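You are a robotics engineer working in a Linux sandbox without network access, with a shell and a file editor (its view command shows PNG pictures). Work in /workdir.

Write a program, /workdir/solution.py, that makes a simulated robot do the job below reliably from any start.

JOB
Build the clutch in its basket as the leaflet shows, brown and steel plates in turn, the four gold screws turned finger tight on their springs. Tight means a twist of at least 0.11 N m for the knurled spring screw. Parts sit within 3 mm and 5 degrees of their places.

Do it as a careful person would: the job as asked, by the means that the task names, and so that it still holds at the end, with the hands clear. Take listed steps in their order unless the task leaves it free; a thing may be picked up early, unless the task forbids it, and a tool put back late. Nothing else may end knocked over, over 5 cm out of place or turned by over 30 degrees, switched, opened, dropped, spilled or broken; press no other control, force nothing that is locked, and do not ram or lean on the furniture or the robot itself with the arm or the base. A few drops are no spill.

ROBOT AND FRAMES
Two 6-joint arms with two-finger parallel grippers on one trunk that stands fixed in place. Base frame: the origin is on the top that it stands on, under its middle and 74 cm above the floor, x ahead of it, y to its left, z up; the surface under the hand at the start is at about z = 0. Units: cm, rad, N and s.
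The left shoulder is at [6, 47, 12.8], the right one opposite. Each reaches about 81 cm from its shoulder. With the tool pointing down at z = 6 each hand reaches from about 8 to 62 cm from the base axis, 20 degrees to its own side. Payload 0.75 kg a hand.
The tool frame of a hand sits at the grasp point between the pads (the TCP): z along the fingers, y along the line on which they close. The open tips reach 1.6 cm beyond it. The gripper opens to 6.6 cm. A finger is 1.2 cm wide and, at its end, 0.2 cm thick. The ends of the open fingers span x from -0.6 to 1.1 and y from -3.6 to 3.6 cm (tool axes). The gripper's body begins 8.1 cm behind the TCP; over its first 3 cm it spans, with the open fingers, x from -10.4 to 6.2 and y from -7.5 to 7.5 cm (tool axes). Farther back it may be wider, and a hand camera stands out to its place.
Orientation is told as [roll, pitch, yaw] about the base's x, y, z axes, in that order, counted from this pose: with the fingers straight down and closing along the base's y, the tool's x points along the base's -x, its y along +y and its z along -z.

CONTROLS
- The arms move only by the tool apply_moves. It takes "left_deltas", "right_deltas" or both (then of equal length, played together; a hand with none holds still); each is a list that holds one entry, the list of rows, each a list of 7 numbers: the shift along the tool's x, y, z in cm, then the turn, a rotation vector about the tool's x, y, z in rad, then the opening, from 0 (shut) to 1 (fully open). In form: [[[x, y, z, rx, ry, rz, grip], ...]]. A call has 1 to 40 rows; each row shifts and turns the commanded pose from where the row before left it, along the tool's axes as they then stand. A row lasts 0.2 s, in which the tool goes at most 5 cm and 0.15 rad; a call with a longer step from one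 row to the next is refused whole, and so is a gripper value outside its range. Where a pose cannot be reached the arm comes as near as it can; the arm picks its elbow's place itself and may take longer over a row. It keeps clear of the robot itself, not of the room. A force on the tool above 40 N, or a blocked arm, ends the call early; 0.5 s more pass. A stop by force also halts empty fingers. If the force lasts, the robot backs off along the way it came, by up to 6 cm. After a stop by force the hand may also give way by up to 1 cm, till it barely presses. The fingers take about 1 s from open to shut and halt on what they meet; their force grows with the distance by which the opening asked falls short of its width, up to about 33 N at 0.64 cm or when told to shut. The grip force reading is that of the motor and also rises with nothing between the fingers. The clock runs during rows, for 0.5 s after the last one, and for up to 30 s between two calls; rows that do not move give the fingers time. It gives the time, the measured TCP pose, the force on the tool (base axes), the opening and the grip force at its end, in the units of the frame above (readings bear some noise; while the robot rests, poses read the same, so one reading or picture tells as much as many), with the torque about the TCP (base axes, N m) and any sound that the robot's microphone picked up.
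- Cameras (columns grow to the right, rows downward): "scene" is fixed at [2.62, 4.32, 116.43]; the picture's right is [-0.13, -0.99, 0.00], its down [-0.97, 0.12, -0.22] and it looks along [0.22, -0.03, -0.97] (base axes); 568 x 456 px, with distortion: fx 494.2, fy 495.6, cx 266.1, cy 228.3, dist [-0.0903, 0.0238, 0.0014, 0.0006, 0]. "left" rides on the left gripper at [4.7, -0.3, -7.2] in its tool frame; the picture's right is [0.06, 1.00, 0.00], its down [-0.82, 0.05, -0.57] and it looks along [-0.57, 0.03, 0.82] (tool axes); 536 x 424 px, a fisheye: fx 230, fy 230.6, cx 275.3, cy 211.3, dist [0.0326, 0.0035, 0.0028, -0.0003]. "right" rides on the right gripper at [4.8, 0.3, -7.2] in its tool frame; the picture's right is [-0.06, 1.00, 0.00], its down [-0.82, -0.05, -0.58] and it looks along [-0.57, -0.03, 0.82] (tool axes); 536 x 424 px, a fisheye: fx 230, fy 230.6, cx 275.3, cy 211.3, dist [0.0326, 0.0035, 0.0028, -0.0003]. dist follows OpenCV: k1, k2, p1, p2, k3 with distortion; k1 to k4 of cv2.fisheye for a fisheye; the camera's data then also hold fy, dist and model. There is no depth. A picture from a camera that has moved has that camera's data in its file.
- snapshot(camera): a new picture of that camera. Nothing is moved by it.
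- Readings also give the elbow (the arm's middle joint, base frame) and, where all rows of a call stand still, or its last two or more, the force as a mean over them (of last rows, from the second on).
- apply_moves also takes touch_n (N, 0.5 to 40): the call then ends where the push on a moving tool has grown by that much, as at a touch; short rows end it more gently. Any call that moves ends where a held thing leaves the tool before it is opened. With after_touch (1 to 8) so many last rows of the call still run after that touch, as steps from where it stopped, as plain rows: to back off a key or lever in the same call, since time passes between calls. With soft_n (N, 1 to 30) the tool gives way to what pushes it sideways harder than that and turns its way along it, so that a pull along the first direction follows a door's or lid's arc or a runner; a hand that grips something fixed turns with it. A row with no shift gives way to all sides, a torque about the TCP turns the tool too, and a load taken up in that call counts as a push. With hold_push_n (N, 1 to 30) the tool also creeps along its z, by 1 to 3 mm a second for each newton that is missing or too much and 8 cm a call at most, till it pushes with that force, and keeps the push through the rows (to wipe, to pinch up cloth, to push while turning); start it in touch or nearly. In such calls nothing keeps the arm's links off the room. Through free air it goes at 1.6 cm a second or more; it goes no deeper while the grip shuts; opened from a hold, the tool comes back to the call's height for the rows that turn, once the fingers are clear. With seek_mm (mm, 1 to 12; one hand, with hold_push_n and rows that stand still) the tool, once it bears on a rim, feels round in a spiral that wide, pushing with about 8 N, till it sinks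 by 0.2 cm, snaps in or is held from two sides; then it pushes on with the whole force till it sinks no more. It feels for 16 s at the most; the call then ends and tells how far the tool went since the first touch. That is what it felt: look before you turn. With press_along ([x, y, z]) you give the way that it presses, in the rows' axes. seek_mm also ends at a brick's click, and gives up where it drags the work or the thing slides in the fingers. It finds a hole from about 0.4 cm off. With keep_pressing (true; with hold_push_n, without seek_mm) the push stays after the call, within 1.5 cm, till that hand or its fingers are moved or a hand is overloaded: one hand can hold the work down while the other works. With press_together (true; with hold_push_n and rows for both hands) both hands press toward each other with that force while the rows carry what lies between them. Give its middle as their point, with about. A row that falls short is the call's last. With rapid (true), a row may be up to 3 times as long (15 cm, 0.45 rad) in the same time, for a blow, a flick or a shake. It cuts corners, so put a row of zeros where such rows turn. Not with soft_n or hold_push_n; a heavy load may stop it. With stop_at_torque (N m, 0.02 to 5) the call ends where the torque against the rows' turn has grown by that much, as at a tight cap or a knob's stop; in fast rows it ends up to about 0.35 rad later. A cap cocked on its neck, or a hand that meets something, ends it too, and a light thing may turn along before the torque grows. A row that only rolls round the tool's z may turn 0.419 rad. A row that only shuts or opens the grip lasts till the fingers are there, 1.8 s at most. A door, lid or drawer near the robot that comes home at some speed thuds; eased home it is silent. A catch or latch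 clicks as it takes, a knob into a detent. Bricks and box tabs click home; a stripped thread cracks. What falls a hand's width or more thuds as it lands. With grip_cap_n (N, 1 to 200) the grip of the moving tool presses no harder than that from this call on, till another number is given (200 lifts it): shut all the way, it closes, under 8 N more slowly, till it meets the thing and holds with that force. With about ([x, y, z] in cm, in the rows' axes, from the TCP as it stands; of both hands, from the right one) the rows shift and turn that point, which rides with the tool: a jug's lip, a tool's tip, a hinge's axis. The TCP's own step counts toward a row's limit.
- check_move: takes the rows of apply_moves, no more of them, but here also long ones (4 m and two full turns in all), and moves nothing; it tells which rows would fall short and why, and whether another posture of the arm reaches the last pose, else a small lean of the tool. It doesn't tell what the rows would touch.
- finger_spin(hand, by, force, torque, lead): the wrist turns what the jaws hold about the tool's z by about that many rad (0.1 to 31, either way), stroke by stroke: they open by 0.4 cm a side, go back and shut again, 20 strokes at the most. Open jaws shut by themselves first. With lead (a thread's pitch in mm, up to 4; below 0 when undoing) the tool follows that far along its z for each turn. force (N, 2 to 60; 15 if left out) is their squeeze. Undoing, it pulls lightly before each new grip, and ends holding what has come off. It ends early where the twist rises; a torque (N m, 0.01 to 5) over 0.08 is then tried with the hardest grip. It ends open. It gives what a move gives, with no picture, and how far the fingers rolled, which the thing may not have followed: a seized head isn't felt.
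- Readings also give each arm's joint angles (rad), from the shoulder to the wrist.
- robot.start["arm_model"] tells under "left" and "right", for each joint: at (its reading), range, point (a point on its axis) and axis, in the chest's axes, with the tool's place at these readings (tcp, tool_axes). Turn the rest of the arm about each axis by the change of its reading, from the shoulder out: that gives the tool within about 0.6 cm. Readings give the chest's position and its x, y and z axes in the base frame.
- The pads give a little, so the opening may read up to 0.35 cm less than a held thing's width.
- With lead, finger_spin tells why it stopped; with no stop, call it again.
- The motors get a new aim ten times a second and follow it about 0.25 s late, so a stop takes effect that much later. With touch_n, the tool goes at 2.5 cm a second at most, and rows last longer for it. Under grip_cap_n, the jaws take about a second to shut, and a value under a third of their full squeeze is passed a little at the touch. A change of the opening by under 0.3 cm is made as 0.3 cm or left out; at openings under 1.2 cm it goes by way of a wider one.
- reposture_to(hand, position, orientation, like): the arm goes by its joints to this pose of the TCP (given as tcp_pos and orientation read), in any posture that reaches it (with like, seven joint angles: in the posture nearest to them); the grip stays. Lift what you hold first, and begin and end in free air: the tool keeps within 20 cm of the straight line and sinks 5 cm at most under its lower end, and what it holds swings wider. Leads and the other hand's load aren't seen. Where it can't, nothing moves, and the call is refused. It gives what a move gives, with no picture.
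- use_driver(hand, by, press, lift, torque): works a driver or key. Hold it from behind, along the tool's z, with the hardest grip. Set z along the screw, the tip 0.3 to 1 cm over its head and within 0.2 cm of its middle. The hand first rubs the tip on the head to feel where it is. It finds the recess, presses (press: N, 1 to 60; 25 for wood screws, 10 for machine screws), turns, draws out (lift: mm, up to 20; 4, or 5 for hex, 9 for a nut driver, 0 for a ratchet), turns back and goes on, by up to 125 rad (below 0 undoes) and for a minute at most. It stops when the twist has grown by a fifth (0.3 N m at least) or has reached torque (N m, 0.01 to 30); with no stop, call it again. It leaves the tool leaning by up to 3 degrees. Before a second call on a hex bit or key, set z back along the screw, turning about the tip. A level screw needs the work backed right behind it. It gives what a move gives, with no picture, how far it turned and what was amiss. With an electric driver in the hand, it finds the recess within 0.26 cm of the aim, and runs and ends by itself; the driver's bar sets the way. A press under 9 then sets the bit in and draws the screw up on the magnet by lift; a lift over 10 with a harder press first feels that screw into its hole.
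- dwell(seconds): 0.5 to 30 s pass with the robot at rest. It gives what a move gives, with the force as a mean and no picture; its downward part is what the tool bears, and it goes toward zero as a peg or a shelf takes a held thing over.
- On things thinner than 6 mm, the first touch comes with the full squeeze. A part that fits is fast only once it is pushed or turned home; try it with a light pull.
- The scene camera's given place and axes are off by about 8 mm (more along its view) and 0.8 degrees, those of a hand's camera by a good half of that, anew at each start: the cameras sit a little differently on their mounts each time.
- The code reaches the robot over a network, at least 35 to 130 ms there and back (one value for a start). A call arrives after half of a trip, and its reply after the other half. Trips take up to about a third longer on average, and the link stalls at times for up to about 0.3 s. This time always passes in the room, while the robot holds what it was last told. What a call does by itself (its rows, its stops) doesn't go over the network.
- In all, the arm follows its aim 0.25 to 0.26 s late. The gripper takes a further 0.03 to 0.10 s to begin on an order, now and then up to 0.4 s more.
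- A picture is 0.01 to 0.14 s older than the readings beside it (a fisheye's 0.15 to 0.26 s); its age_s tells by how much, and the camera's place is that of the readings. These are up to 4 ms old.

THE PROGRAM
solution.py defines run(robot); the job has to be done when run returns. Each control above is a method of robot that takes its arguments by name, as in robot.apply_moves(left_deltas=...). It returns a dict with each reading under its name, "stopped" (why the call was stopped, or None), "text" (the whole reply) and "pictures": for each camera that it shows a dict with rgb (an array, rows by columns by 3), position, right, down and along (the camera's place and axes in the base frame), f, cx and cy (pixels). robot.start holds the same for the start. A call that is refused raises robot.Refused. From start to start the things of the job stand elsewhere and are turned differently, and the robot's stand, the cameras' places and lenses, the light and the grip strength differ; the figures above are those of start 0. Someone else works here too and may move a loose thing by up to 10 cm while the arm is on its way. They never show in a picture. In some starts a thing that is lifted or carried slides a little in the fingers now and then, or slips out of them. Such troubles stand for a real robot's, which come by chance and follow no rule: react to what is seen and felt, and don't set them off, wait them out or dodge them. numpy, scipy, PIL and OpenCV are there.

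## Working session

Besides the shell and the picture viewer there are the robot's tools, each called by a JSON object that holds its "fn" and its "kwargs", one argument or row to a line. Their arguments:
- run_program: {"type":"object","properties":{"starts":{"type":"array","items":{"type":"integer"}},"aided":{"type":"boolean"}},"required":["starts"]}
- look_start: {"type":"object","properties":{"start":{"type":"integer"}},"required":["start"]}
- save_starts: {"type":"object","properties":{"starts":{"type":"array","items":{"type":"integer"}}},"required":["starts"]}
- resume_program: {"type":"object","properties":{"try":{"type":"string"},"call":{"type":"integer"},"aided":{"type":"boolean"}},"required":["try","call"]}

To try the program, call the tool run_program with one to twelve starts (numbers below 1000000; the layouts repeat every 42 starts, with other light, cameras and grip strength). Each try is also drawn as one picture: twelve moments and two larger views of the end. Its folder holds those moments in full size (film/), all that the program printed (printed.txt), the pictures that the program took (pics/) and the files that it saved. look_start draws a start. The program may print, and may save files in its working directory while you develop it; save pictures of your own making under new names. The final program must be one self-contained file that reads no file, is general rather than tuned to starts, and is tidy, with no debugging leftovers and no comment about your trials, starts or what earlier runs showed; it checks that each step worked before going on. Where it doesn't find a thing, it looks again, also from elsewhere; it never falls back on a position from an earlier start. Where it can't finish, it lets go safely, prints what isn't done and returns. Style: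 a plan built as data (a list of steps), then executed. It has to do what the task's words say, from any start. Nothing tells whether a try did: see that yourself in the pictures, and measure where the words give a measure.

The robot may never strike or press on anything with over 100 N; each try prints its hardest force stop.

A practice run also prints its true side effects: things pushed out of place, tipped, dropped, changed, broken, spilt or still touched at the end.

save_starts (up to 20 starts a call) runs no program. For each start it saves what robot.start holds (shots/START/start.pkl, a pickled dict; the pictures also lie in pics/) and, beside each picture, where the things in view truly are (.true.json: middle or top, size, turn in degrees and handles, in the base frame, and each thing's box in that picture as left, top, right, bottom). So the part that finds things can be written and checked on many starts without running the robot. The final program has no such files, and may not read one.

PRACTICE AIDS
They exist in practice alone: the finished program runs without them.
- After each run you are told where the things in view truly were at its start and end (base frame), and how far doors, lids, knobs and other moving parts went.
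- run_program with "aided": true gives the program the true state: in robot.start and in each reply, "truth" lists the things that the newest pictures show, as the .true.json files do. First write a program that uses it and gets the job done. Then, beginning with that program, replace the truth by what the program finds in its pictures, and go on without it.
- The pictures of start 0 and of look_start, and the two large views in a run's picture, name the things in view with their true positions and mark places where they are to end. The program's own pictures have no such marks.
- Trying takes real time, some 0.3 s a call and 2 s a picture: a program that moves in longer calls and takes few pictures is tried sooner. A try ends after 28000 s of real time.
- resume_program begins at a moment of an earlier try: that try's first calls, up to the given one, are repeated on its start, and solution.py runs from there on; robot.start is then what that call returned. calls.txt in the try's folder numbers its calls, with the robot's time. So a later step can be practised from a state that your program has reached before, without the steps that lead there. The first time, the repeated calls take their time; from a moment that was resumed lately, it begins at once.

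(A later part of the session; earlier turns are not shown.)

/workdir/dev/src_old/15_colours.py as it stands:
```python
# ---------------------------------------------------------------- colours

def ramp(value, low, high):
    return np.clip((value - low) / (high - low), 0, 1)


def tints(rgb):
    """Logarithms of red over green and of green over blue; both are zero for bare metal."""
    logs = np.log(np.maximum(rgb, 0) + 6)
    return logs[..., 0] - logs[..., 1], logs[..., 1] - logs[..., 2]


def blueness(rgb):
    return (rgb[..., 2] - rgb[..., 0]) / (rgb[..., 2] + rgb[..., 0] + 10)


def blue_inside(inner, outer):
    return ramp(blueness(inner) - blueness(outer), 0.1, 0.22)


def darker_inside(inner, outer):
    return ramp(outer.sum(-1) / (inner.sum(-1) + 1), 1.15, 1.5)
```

```bash
cd /workdir; ls -la . src dev; wc -l src/*.py
```

```text
.:
total 104
drwxr-xr-x  8 agent agent  4096 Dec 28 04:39 .
drwxr-xr-x 22 root  root   4096 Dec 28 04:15 ..
drwxr-xr-x  3 agent agent  4096 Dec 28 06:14 dev
drwxr-xr-x  2 agent agent  4096 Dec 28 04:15 pics
drwxr-xr-x 22 agent agent  4096 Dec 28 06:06 runs
drwxr-xr-x 49 agent agent  4096 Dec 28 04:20 shots
-rw-r--r--  1 agent agent 64282 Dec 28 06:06 solution.py
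drwxr-xr-x  2 agent agent  4096 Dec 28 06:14 src
drwxr-xr-x  3 agent agent  4096 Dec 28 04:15 start0

dev:
total 86248
drwxr-xr-x 3 agent agent     4096 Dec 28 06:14 .
drwxr-xr-x 8 agent agent     4096 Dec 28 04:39 ..
-rw-r--r-- 1 agent agent   912555 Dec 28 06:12 a.png
-rw-r--r-- 1 agent agent   547196 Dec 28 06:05 b.png
-rw-r--r-- 1 agent agent     1975 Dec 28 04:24 ba0.py
-rw-r--r-- 1 agent agent     1613 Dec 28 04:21 base.py
-rw-r--r-- 1 agent agent      366 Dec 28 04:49 build.py
-rw-r--r-- 1 agent agent   829774 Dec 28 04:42 calib1.pkl
-rw-r--r-- 1 agent agent     1207 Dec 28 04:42 calib1.py
-rw-r--r-- 1 agent agent   160078 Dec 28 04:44 calib2.pkl
-rw-r--r-- 1 agent agent     2875 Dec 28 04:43 calib2.py
-rw-r--r-- 1 agent agent      432 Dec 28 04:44 calib3.py
-rw-r--r-- 1 agent agent     1578 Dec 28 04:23 cam.py
-rw-r--r-- 1 agent agent  4136674 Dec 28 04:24 cams0.pkl
-rw-r--r-- 1 agent agent  1273933 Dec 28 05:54 colours.pkl
-rw-r--r-- 1 agent agent     1902 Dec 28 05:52 colours.py
-rw-r--r-- 1 agent agent     3600 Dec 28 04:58 dims.py
-rw-r--r-- 1 agent agent     1030 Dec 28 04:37 fing.py
-rw-r--r-- 1 agent agent     2952 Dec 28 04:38 fing2.py
-rw-r--r-- 1 agent agent     1144 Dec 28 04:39 fing3.py
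-rw-r--r-- 1 agent agent      984 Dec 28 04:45 fing4.py
-rw-r--r-- 1 agent agent     1388 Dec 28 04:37 fric.py
-rw-r--r-- 1 agent agent 80092720 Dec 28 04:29 g2.pkl
-rw-r--r-- 1 agent agent     6639 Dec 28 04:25 geo.py
-rw-r--r-- 1 agent agent     3508 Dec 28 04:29 geo2.py
-rw-r--r-- 1 agent agent     1304 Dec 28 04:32 kin.py
-rw-r--r-- 1 agent agent     2786 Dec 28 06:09 lib.py
-rw-r--r-- 1 agent agent      418 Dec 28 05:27 mkstate.py
-rw-r--r-- 1 agent agent      839 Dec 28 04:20 mont.py
-rw-r--r-- 1 agent agent     1113 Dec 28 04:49 rec.py
drwxr-xr-x 2 agent agent     4096 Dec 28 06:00 src_old
-rw-r--r-- 1 agent agent   153207 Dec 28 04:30 steps.pkl
-rw-r--r-- 1 agent agent      824 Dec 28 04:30 steps.py
-rw-r--r-- 1 agent agent     1288 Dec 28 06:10 t.py
-rw-r--r-- 1 agent agent     1065 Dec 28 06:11 t2.py
-rw-r--r-- 1 agent agent      471 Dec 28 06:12 t3.py
-rw-r--r-- 1 agent agent     1639 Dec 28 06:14 tplan.py
-rw-r--r-- 1 agent agent      559 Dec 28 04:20 truth.py
-rw-r--r-- 1 agent agent    24352 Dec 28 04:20 truth.txt
-rw-r--r-- 1 agent agent      770 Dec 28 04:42 view.py
-rw-r--r-- 1 agent agent     2595 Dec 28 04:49 x1.py
-rw-r--r-- 1 agent agent      915 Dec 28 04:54 x2.py
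-rw-r--r-- 1 agent agent     1508 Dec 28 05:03 x3.py
-rw-r--r-- 1 agent agent     2517 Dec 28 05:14 x4.py
-rw-r--r-- 1 agent agent     4055 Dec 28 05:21 x5.py
-rw-r--r-- 1 agent agent     1497 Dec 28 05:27 x6.py
-rw-r--r-- 1 agent agent     1630 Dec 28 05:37 x7.py
-rw-r--r-- 1 agent agent     1031 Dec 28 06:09 xbase.py
-rw-r--r-- 1 agent agent      520 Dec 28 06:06 xexp.py
-rw-r--r-- 1 agent agent     1491 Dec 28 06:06 xs.py

src:
total 116
drwxr-xr-x 2 agent agent  4096 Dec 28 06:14 .
drwxr-xr-x 8 agent agent  4096 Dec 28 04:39 ..
-rw-r--r-- 1 agent agent  3048 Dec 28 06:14 00_geometry.py
-rw-r--r-- 1 agent agent  7457 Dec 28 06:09 10_camera.py
-rw-r--r-- 1 agent agent  1680 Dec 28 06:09 15_colours.py
-rw-r--r-- 1 agent agent  5899 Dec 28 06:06 20_shapes.py
-rw-r--r-- 1 agent agent  3899 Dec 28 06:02 21_hand.py
-rw-r--r-- 1 agent agent  6917 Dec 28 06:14 22_parts.py
-rw-r--r-- 1 agent agent  4660 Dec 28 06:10 25_clutch.py
-rw-r--r-- 1 agent agent 12632 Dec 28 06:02 30_arm.py
-rw-r--r-- 1 agent agent  3465 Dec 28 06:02 40_calibration.py
-rw-r--r-- 1 agent agent 10769 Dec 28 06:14 45_finding.py
-rw-r--r-- 1 agent agent  5508 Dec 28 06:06 50_world.py
-rw-r--r-- 1 agent agent  6633 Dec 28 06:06 55_lookout.py
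-rw-r--r-- 1 agent agent  9478 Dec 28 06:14 60_planning.py
-rw-r--r-- 1 agent agent   947 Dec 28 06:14 90_plan.py
  122 src/00_geometry.py
  172 src/10_camera.py
   54 src/15_colours.py
  162 src/20_shapes.py
   72 src/21_hand.py
  150 src/22_parts.py
   90 src/25_clutch.py
  251 src/30_arm.py
   71 src/40_calibration.py
  177 src/45_finding.py
  115 src/50_world.py
  117 src/55_lookout.py
  183 src/60_planning.py
   13 src/90_plan.py
 1749 total
```

```bash
cd /workdir; cat src/00_geometry.py src/10_camera.py src/15_colours.py
```

```text
"""Build the clutch pack: five plates, the lifter, the pressure plate, four springs and four screws.

The arms' readings are only roughly true, so every grasp and every insertion is steered by
fitting models of the parts to the hand cameras' pictures. Units: cm, rad, N.
"""
from dataclasses import dataclass, replace
from functools import cache
from itertools import islice, product

import cv2
import numpy as np
from scipy import ndimage
from scipy.optimize import least_squares
from scipy.spatial.distance import cdist
from scipy.spatial.transform import Rotation

X, Y, Z = np.eye(3)


class Trouble(Exception):
    """A step did not work out."""


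class Stopped(Trouble):
    """The robot ended a move early."""


# ---------------------------------------------------------------- poses (4 x 4 matrices)

def rot(vector):
    return cv2.Rodrigues(np.asarray(vector, float))[0]


def rotvec(matrix):
    skew = np.array([matrix[2, 1] - matrix[1, 2], matrix[0, 2] - matrix[2, 0], matrix[1, 0] - matrix[0, 1]]) / 2
    sine, cosine = np.sqrt(skew @ skew), (np.trace(matrix) - 1) / 2
    if cosine < -0.9:
        return Rotation.from_matrix(matrix).as_rotvec()
    return skew * (np.arctan2(sine, cosine) / sine if sine > 1e-12 else 1.0)


def cross(a, b):
    return np.array([a[1] * b[2] - a[2] * b[1], a[2] * b[0] - a[0] * b[2], a[0] * b[1] - a[1] * b[0]])


def frame(axes=None, at=(0, 0, 0)):
    pose = np.eye(4)
    pose[:3, 3] = at
    if axes is not None:
        pose[:3, :3] = axes
    return pose


def shift(x, y, z):
    return frame(at=(x, y, z))


def yawed(angle):
    return frame(rot(angle * Z))


def inverse(pose):
    return frame(pose[:3, :3].T, -pose[:3, :3].T @ pose[:3, 3])


def carry(pose, points):
    return np.asarray(points, float) @ pose[:3, :3].T + pose[:3, 3]


def nudge(six):
    return frame(rot(six[3:]), six[:3])


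def difference(a, b):
    """Shift and turn from pose a to pose b, in the axes of a."""
    step = inverse(a) @ b
    return np.r_[step[:3, 3], rotvec(step[:3, :3])]


def blend(a, b, share):
    return a @ nudge(difference(a, b) * share)


def unit(vectors):
    return vectors / (np.linalg.norm(vectors, axis=-1, keepdims=True) + 1e-12)


def lattice(xs, ys, zs):
    return np.stack(np.meshgrid(xs, ys, zs, indexing="ij"), -1).astype(float)


def squared_up(matrix):
    u, _, v = np.linalg.svd(matrix)
    return u @ v


def heading(pose):
    return np.arctan2(pose[1, 0], pose[0, 0])


def lean(pose):
    """Angle between the pose's z and the vertical."""
    return np.arccos(np.clip(pose[2, 2], -1, 1))


def apart(a, b):
    """Level distance between two poses."""
    return np.hypot(*(a[:2, 3] - b[:2, 3]))


def wrapped(angle, period=2 * np.pi):
    return (angle + period / 2) % period - period / 2


def turn_onto(a, b):
    """The least rotation that takes unit vector a to unit vector b."""
    axis = np.cross(a, b)
    if np.linalg.norm(axis) < 1e-9:
        axis = np.cross(a, X if abs(a[0]) < 0.9 else Y)
    return rot(unit(axis) * np.arccos(np.clip(a @ b, -1, 1)))


# ---------------------------------------------------------------- pictures

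class View:
    """A hand camera's picture with the place from which it was taken."""

    def __init__(self, picture, pose, white=(1, 1, 1)):
        self.pose = pose
        self.focal = np.array([picture["f"], picture.get("fy", picture["f"])])
        self.middle = np.array([picture["cx"], picture["cy"]])
        self.lens = np.array(picture["dist"], float)[:4]
        self.rgb = cv2.GaussianBlur(np.minimum(picture["rgb"] * np.float32(white), np.float32(255 * min(white))), (0, 0), 0.6)
        self.clear = np.ones(self.rgb.shape[:2], np.float32)
        self.tool = self.angles = None
        self.layers = {}

    @property
    def eye(self):
        return self.pose[:3, 3]

    def stretch(self, angle):
        square = angle * angle
        k = self.lens
        return 1 + square * (k[0] + square * (k[1] + square * (k[2] + square * k[3])))

    def project(self, points):
        local = (np.asarray(points, float) - self.eye) @ self.pose[:3, :3]
        radius = np.hypot(local[..., 0], local[..., 1]) + 1e-12
        angle = np.arctan2(radius, local[..., 2])
        return local[..., :2] * (angle * self.stretch(angle) / radius)[..., None] * self.focal + self.middle

    def rays(self, pixels):
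        flat = (np.asarray(pixels, float) - self.middle) / self.focal
        bent = np.hypot(flat[..., 0], flat[..., 1]) + 1e-12
        angle = bent
        for _ in range(6):
            angle = bent / self.stretch(angle)
        local = np.concatenate([flat * (np.sin(angle) / bent)[..., None], np.cos(angle)[..., None]], -1)
        return local @ self.pose[:3, :3].T

    def at_height(self, pixels, z):
        rays = self.rays(pixels)
        return self.eye + rays * ((z - self.eye[2]) / np.minimum(rays[..., 2], -1e-3))[..., None]

    def sample(self, image, pixels, smooth=cv2.INTER_LINEAR):
        flat = np.asarray(pixels, np.float32).reshape(-1, 2)
        grid = np.zeros((len(flat) // 256 + 1, 256, 2), np.float32)
        grid.reshape(-1, 2)[:len(flat)] = flat
        values = cv2.remap(image, grid, None, smooth).reshape((-1,) + image.shape[2:])
        return values[:len(flat)].reshape(np.shape(pixels)[:-1] + image.shape[2:])

    def shows(self, colour, pixels):
        """How much of a colour the picture has at the pixels."""
        if colour not in self.layers:
            self.layers[colour] = colour(self.rgb).astype(np.float32)
        return self.sample(self.layers[colour], pixels)

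    def sees(self, points):
        return self.sample(self.clear, self.project(points)) > 0.5


@dataclass
class Edges:
    """Points on a model's edges; seen from outside, the body lies to the left of the direction."""
    points: np.ndarray
    directions: np.ndarray

    def __add__(self, other):
        return Edges(np.vstack([self.points, other.points]), np.vstack([self.directions, other.directions]))

    def __len__(self):
        return len(self.points)

    def where(self, keep):
        return Edges(self.points[keep], self.directions[keep])

    def moved(self, pose):
        return Edges(carry(pose, self.points), self.directions @ pose[:3, :3].T)

    def reversed(self):
        return Edges(self.points, -self.directions)

    def mirrored(self):
        return self + Edges(self.points * [1, -1, 1], self.directions * [-1, 1, -1])

    def around(self, count, phase=0.0):
        return joined([self.moved(yawed(phase + 2 * np.pi * k / count)) for k in range(count)])


def joined(pieces):
    return Edges(np.vstack([e.points for e in pieces]), np.vstack([e.directions for e in pieces]))


def line(a, b, count, margin=0.12):
    a, b = np.array(a, float), np.array(b, float)
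    return Edges(a + np.linspace(margin, 1 - margin, count)[:, None] * (b - a), np.tile(unit(b - a), (count, 1)))


def arc(radius, z, count, half=np.pi, centre=(0, 0)):
    angle = half * (2 * (np.arange(count) + 0.5) / count - 1)
    c, s = np.cos(angle), np.sin(angle)
    return Edges(np.c_[centre[0] + radius * c, centre[1] + radius * s, np.full(count, z)], np.c_[-s, c, 0 * c])


def edge_normals(view, edges):
    """The edges' pixels, and there the unit vectors along the edge and out of the body."""
    pixels = view.project(edges.points)
    along = unit(view.project(edges.points + 0.01 * edges.directions) - pixels)
    return pixels, along, along[:, ::-1] * [-1, 1]


def find_edges(view, edges, reach, judge=None):
    """Search across each model edge for the picture's edge; judge(inner, outer) rates the colours beside it."""
    pixels, along, out = edge_normals(view, edges)
    steps = np.arange(-reach - 2.5, reach + 2.51, 0.5)
    across = pixels[:, None] + out[:, None] * steps[:, None]
    profile = sum(view.sample(view.rgb, across + side * along[:, None], cv2.INTER_CUBIC) for side in (-1, 0, 1)) / 3
    slope = np.linalg.norm(profile[:, 5:-3] - profile[:, 3:-5], axis=2)
    before, here, after = slope[:, :-2], slope[:, 1:-1], slope[:, 2:]
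    steps = steps[5:-5]
    score = np.minimum(here, 25) * ((here > before) & (here >= after) & (here > 3.5))
    if judge is not None:
        score = score * judge(profile[:, 1:-9], profile[:, 9:-1])
    rows, best = np.arange(len(pixels)), (score * np.exp(-0.8 * (steps / reach) ** 2)).argmax(1)
    before, here, after = before[rows, best], here[rows, best], after[rows, best]
    offset = steps[best] + np.clip(0.25 * (before - after) / np.minimum(before - 2 * here + after, -1e-6), -0.3, 0.3)
    return pixels + out * offset[:, None], out, np.clip(score[rows, best] / 12, 0, 1)


@dataclass
class Fit:
    pose: np.ndarray
    support: float
    count: int
    covariance: np.ndarray

    @property
    def spread(self):
        return np.sqrt(np.diag(self.covariance))


def fit_edges(views, outline, pose, sigma, reaches, prior=None):
    """Refine a pose so that outline(view, pose), a list of (edges, judge), meets the pictures' edges.

    sigma is the uncertainty of the prior pose: shifts along and turns about its own axes.
    """
    prior = pose if prior is None else prior
    stiffness = np.diag(1 / np.square(sigma))
    normal, support, count = stiffness, 0.0, 0
    for reach in reaches:
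        found = [(view, edges.points, *find_edges(view, edges.moved(pose), reach, judge))
                 for view in views for edges, judge in outline(view, pose) if len(edges)]
        if not found:
            return Fit(pose, 0.0, 0, np.diag(np.square(sigma)))
        trust = np.concatenate([entry[4] for entry in found])

        def misses(trial):
            return np.concatenate([((view.project(carry(trial, points)) - seen) * out).sum(1)
                                   for view, points, seen, out, _ in found])

        miss = misses(pose)
        slopes = np.stack([(misses(pose @ nudge(step)) - miss) / 1e-4 for step in 1e-4 * np.eye(6)], 1)
        step, off = np.zeros(6), difference(prior, pose)
        for width in np.geomspace(max(reach, 1.0), max(reach / 5, 0.35), 5):
            weight = trust / (1 + ((miss + slopes @ step) / width) ** 2) / max(0.6, reach / 3) ** 2
            normal = slopes.T @ (slopes * weight[:, None]) + stiffness
            step = -np.linalg.solve(normal, slopes.T @ (weight * miss) + stiffness @ off)
        pose = pose @ nudge(step)
        count = len(trust)
        support = float(np.mean((trust > 0.25) & (np.abs(miss + slopes @ step) < 0.9)))
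    return Fit(pose, support, count, np.linalg.inv(normal))


# ---------------------------------------------------------------- colours (each from 0 to 1)

def ramp(value, low, high):
    return np.clip((value - low) / (high - low), 0, 1)


def tints(rgb):
    """Logarithms of red over green and of green over blue; both are zero for bare metal."""
    logs = np.log(np.maximum(rgb, 0) + 6)
    return logs[..., 0] - logs[..., 1], logs[..., 1] - logs[..., 2]


def brown(rgb):
    red, yellow = tints(rgb)
    return ramp(red - 0.45 * yellow, 0.12, 0.18) * ramp(yellow, 0.1, 0.2)


def gold(rgb):
    red, yellow = tints(rgb)
    return ramp(yellow - red, 0.2, 0.34) * ramp(red, -0.08, 0.02)


def green(rgb):
    red, yellow = tints(rgb)
    return ramp(red, 0.08, -0.2) * ramp(yellow, 0.05, 0.2)


def grey(rgb):
    red, yellow = tints(rgb)
    return ramp(np.abs(red + yellow), 0.42, 0.22) * ramp(np.abs(red - yellow), 0.3, 0.18) * ramp(rgb[..., 1], 30, 55)


def light_wood(rgb):
    """Wood that is lighter than the wood round it."""
    wood = (1 - np.maximum.reduce([colour(rgb) for colour in (brown, gold, green, grey)])) * ramp(tints(rgb)[1], 0.1, 0.2)
    shade = np.log(rgb[..., 1] + 10)
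    usual = cv2.GaussianBlur(shade * wood, (0, 0), 14) / (cv2.GaussianBlur(wood, (0, 0), 14) + 1e-3)
    return 0.4 + wood * (ramp(shade - usual, -0.1, 0.15) - 0.4)


def blueness(rgb):
    return (rgb[..., 2] - rgb[..., 0]) / (rgb[..., 2] + rgb[..., 0] + 10)


def blue_inside(inner, outer):
    return ramp(blueness(inner) - blueness(outer), 0.1, 0.22)


def grey_inside(inner, outer):
    return ramp(grey(inner) - grey(outer), 0.2, 0.6)


def darker_inside(inner, outer):
    return ramp(outer.sum(-1) / (inner.sum(-1) + 1), 1.15, 1.5)
```

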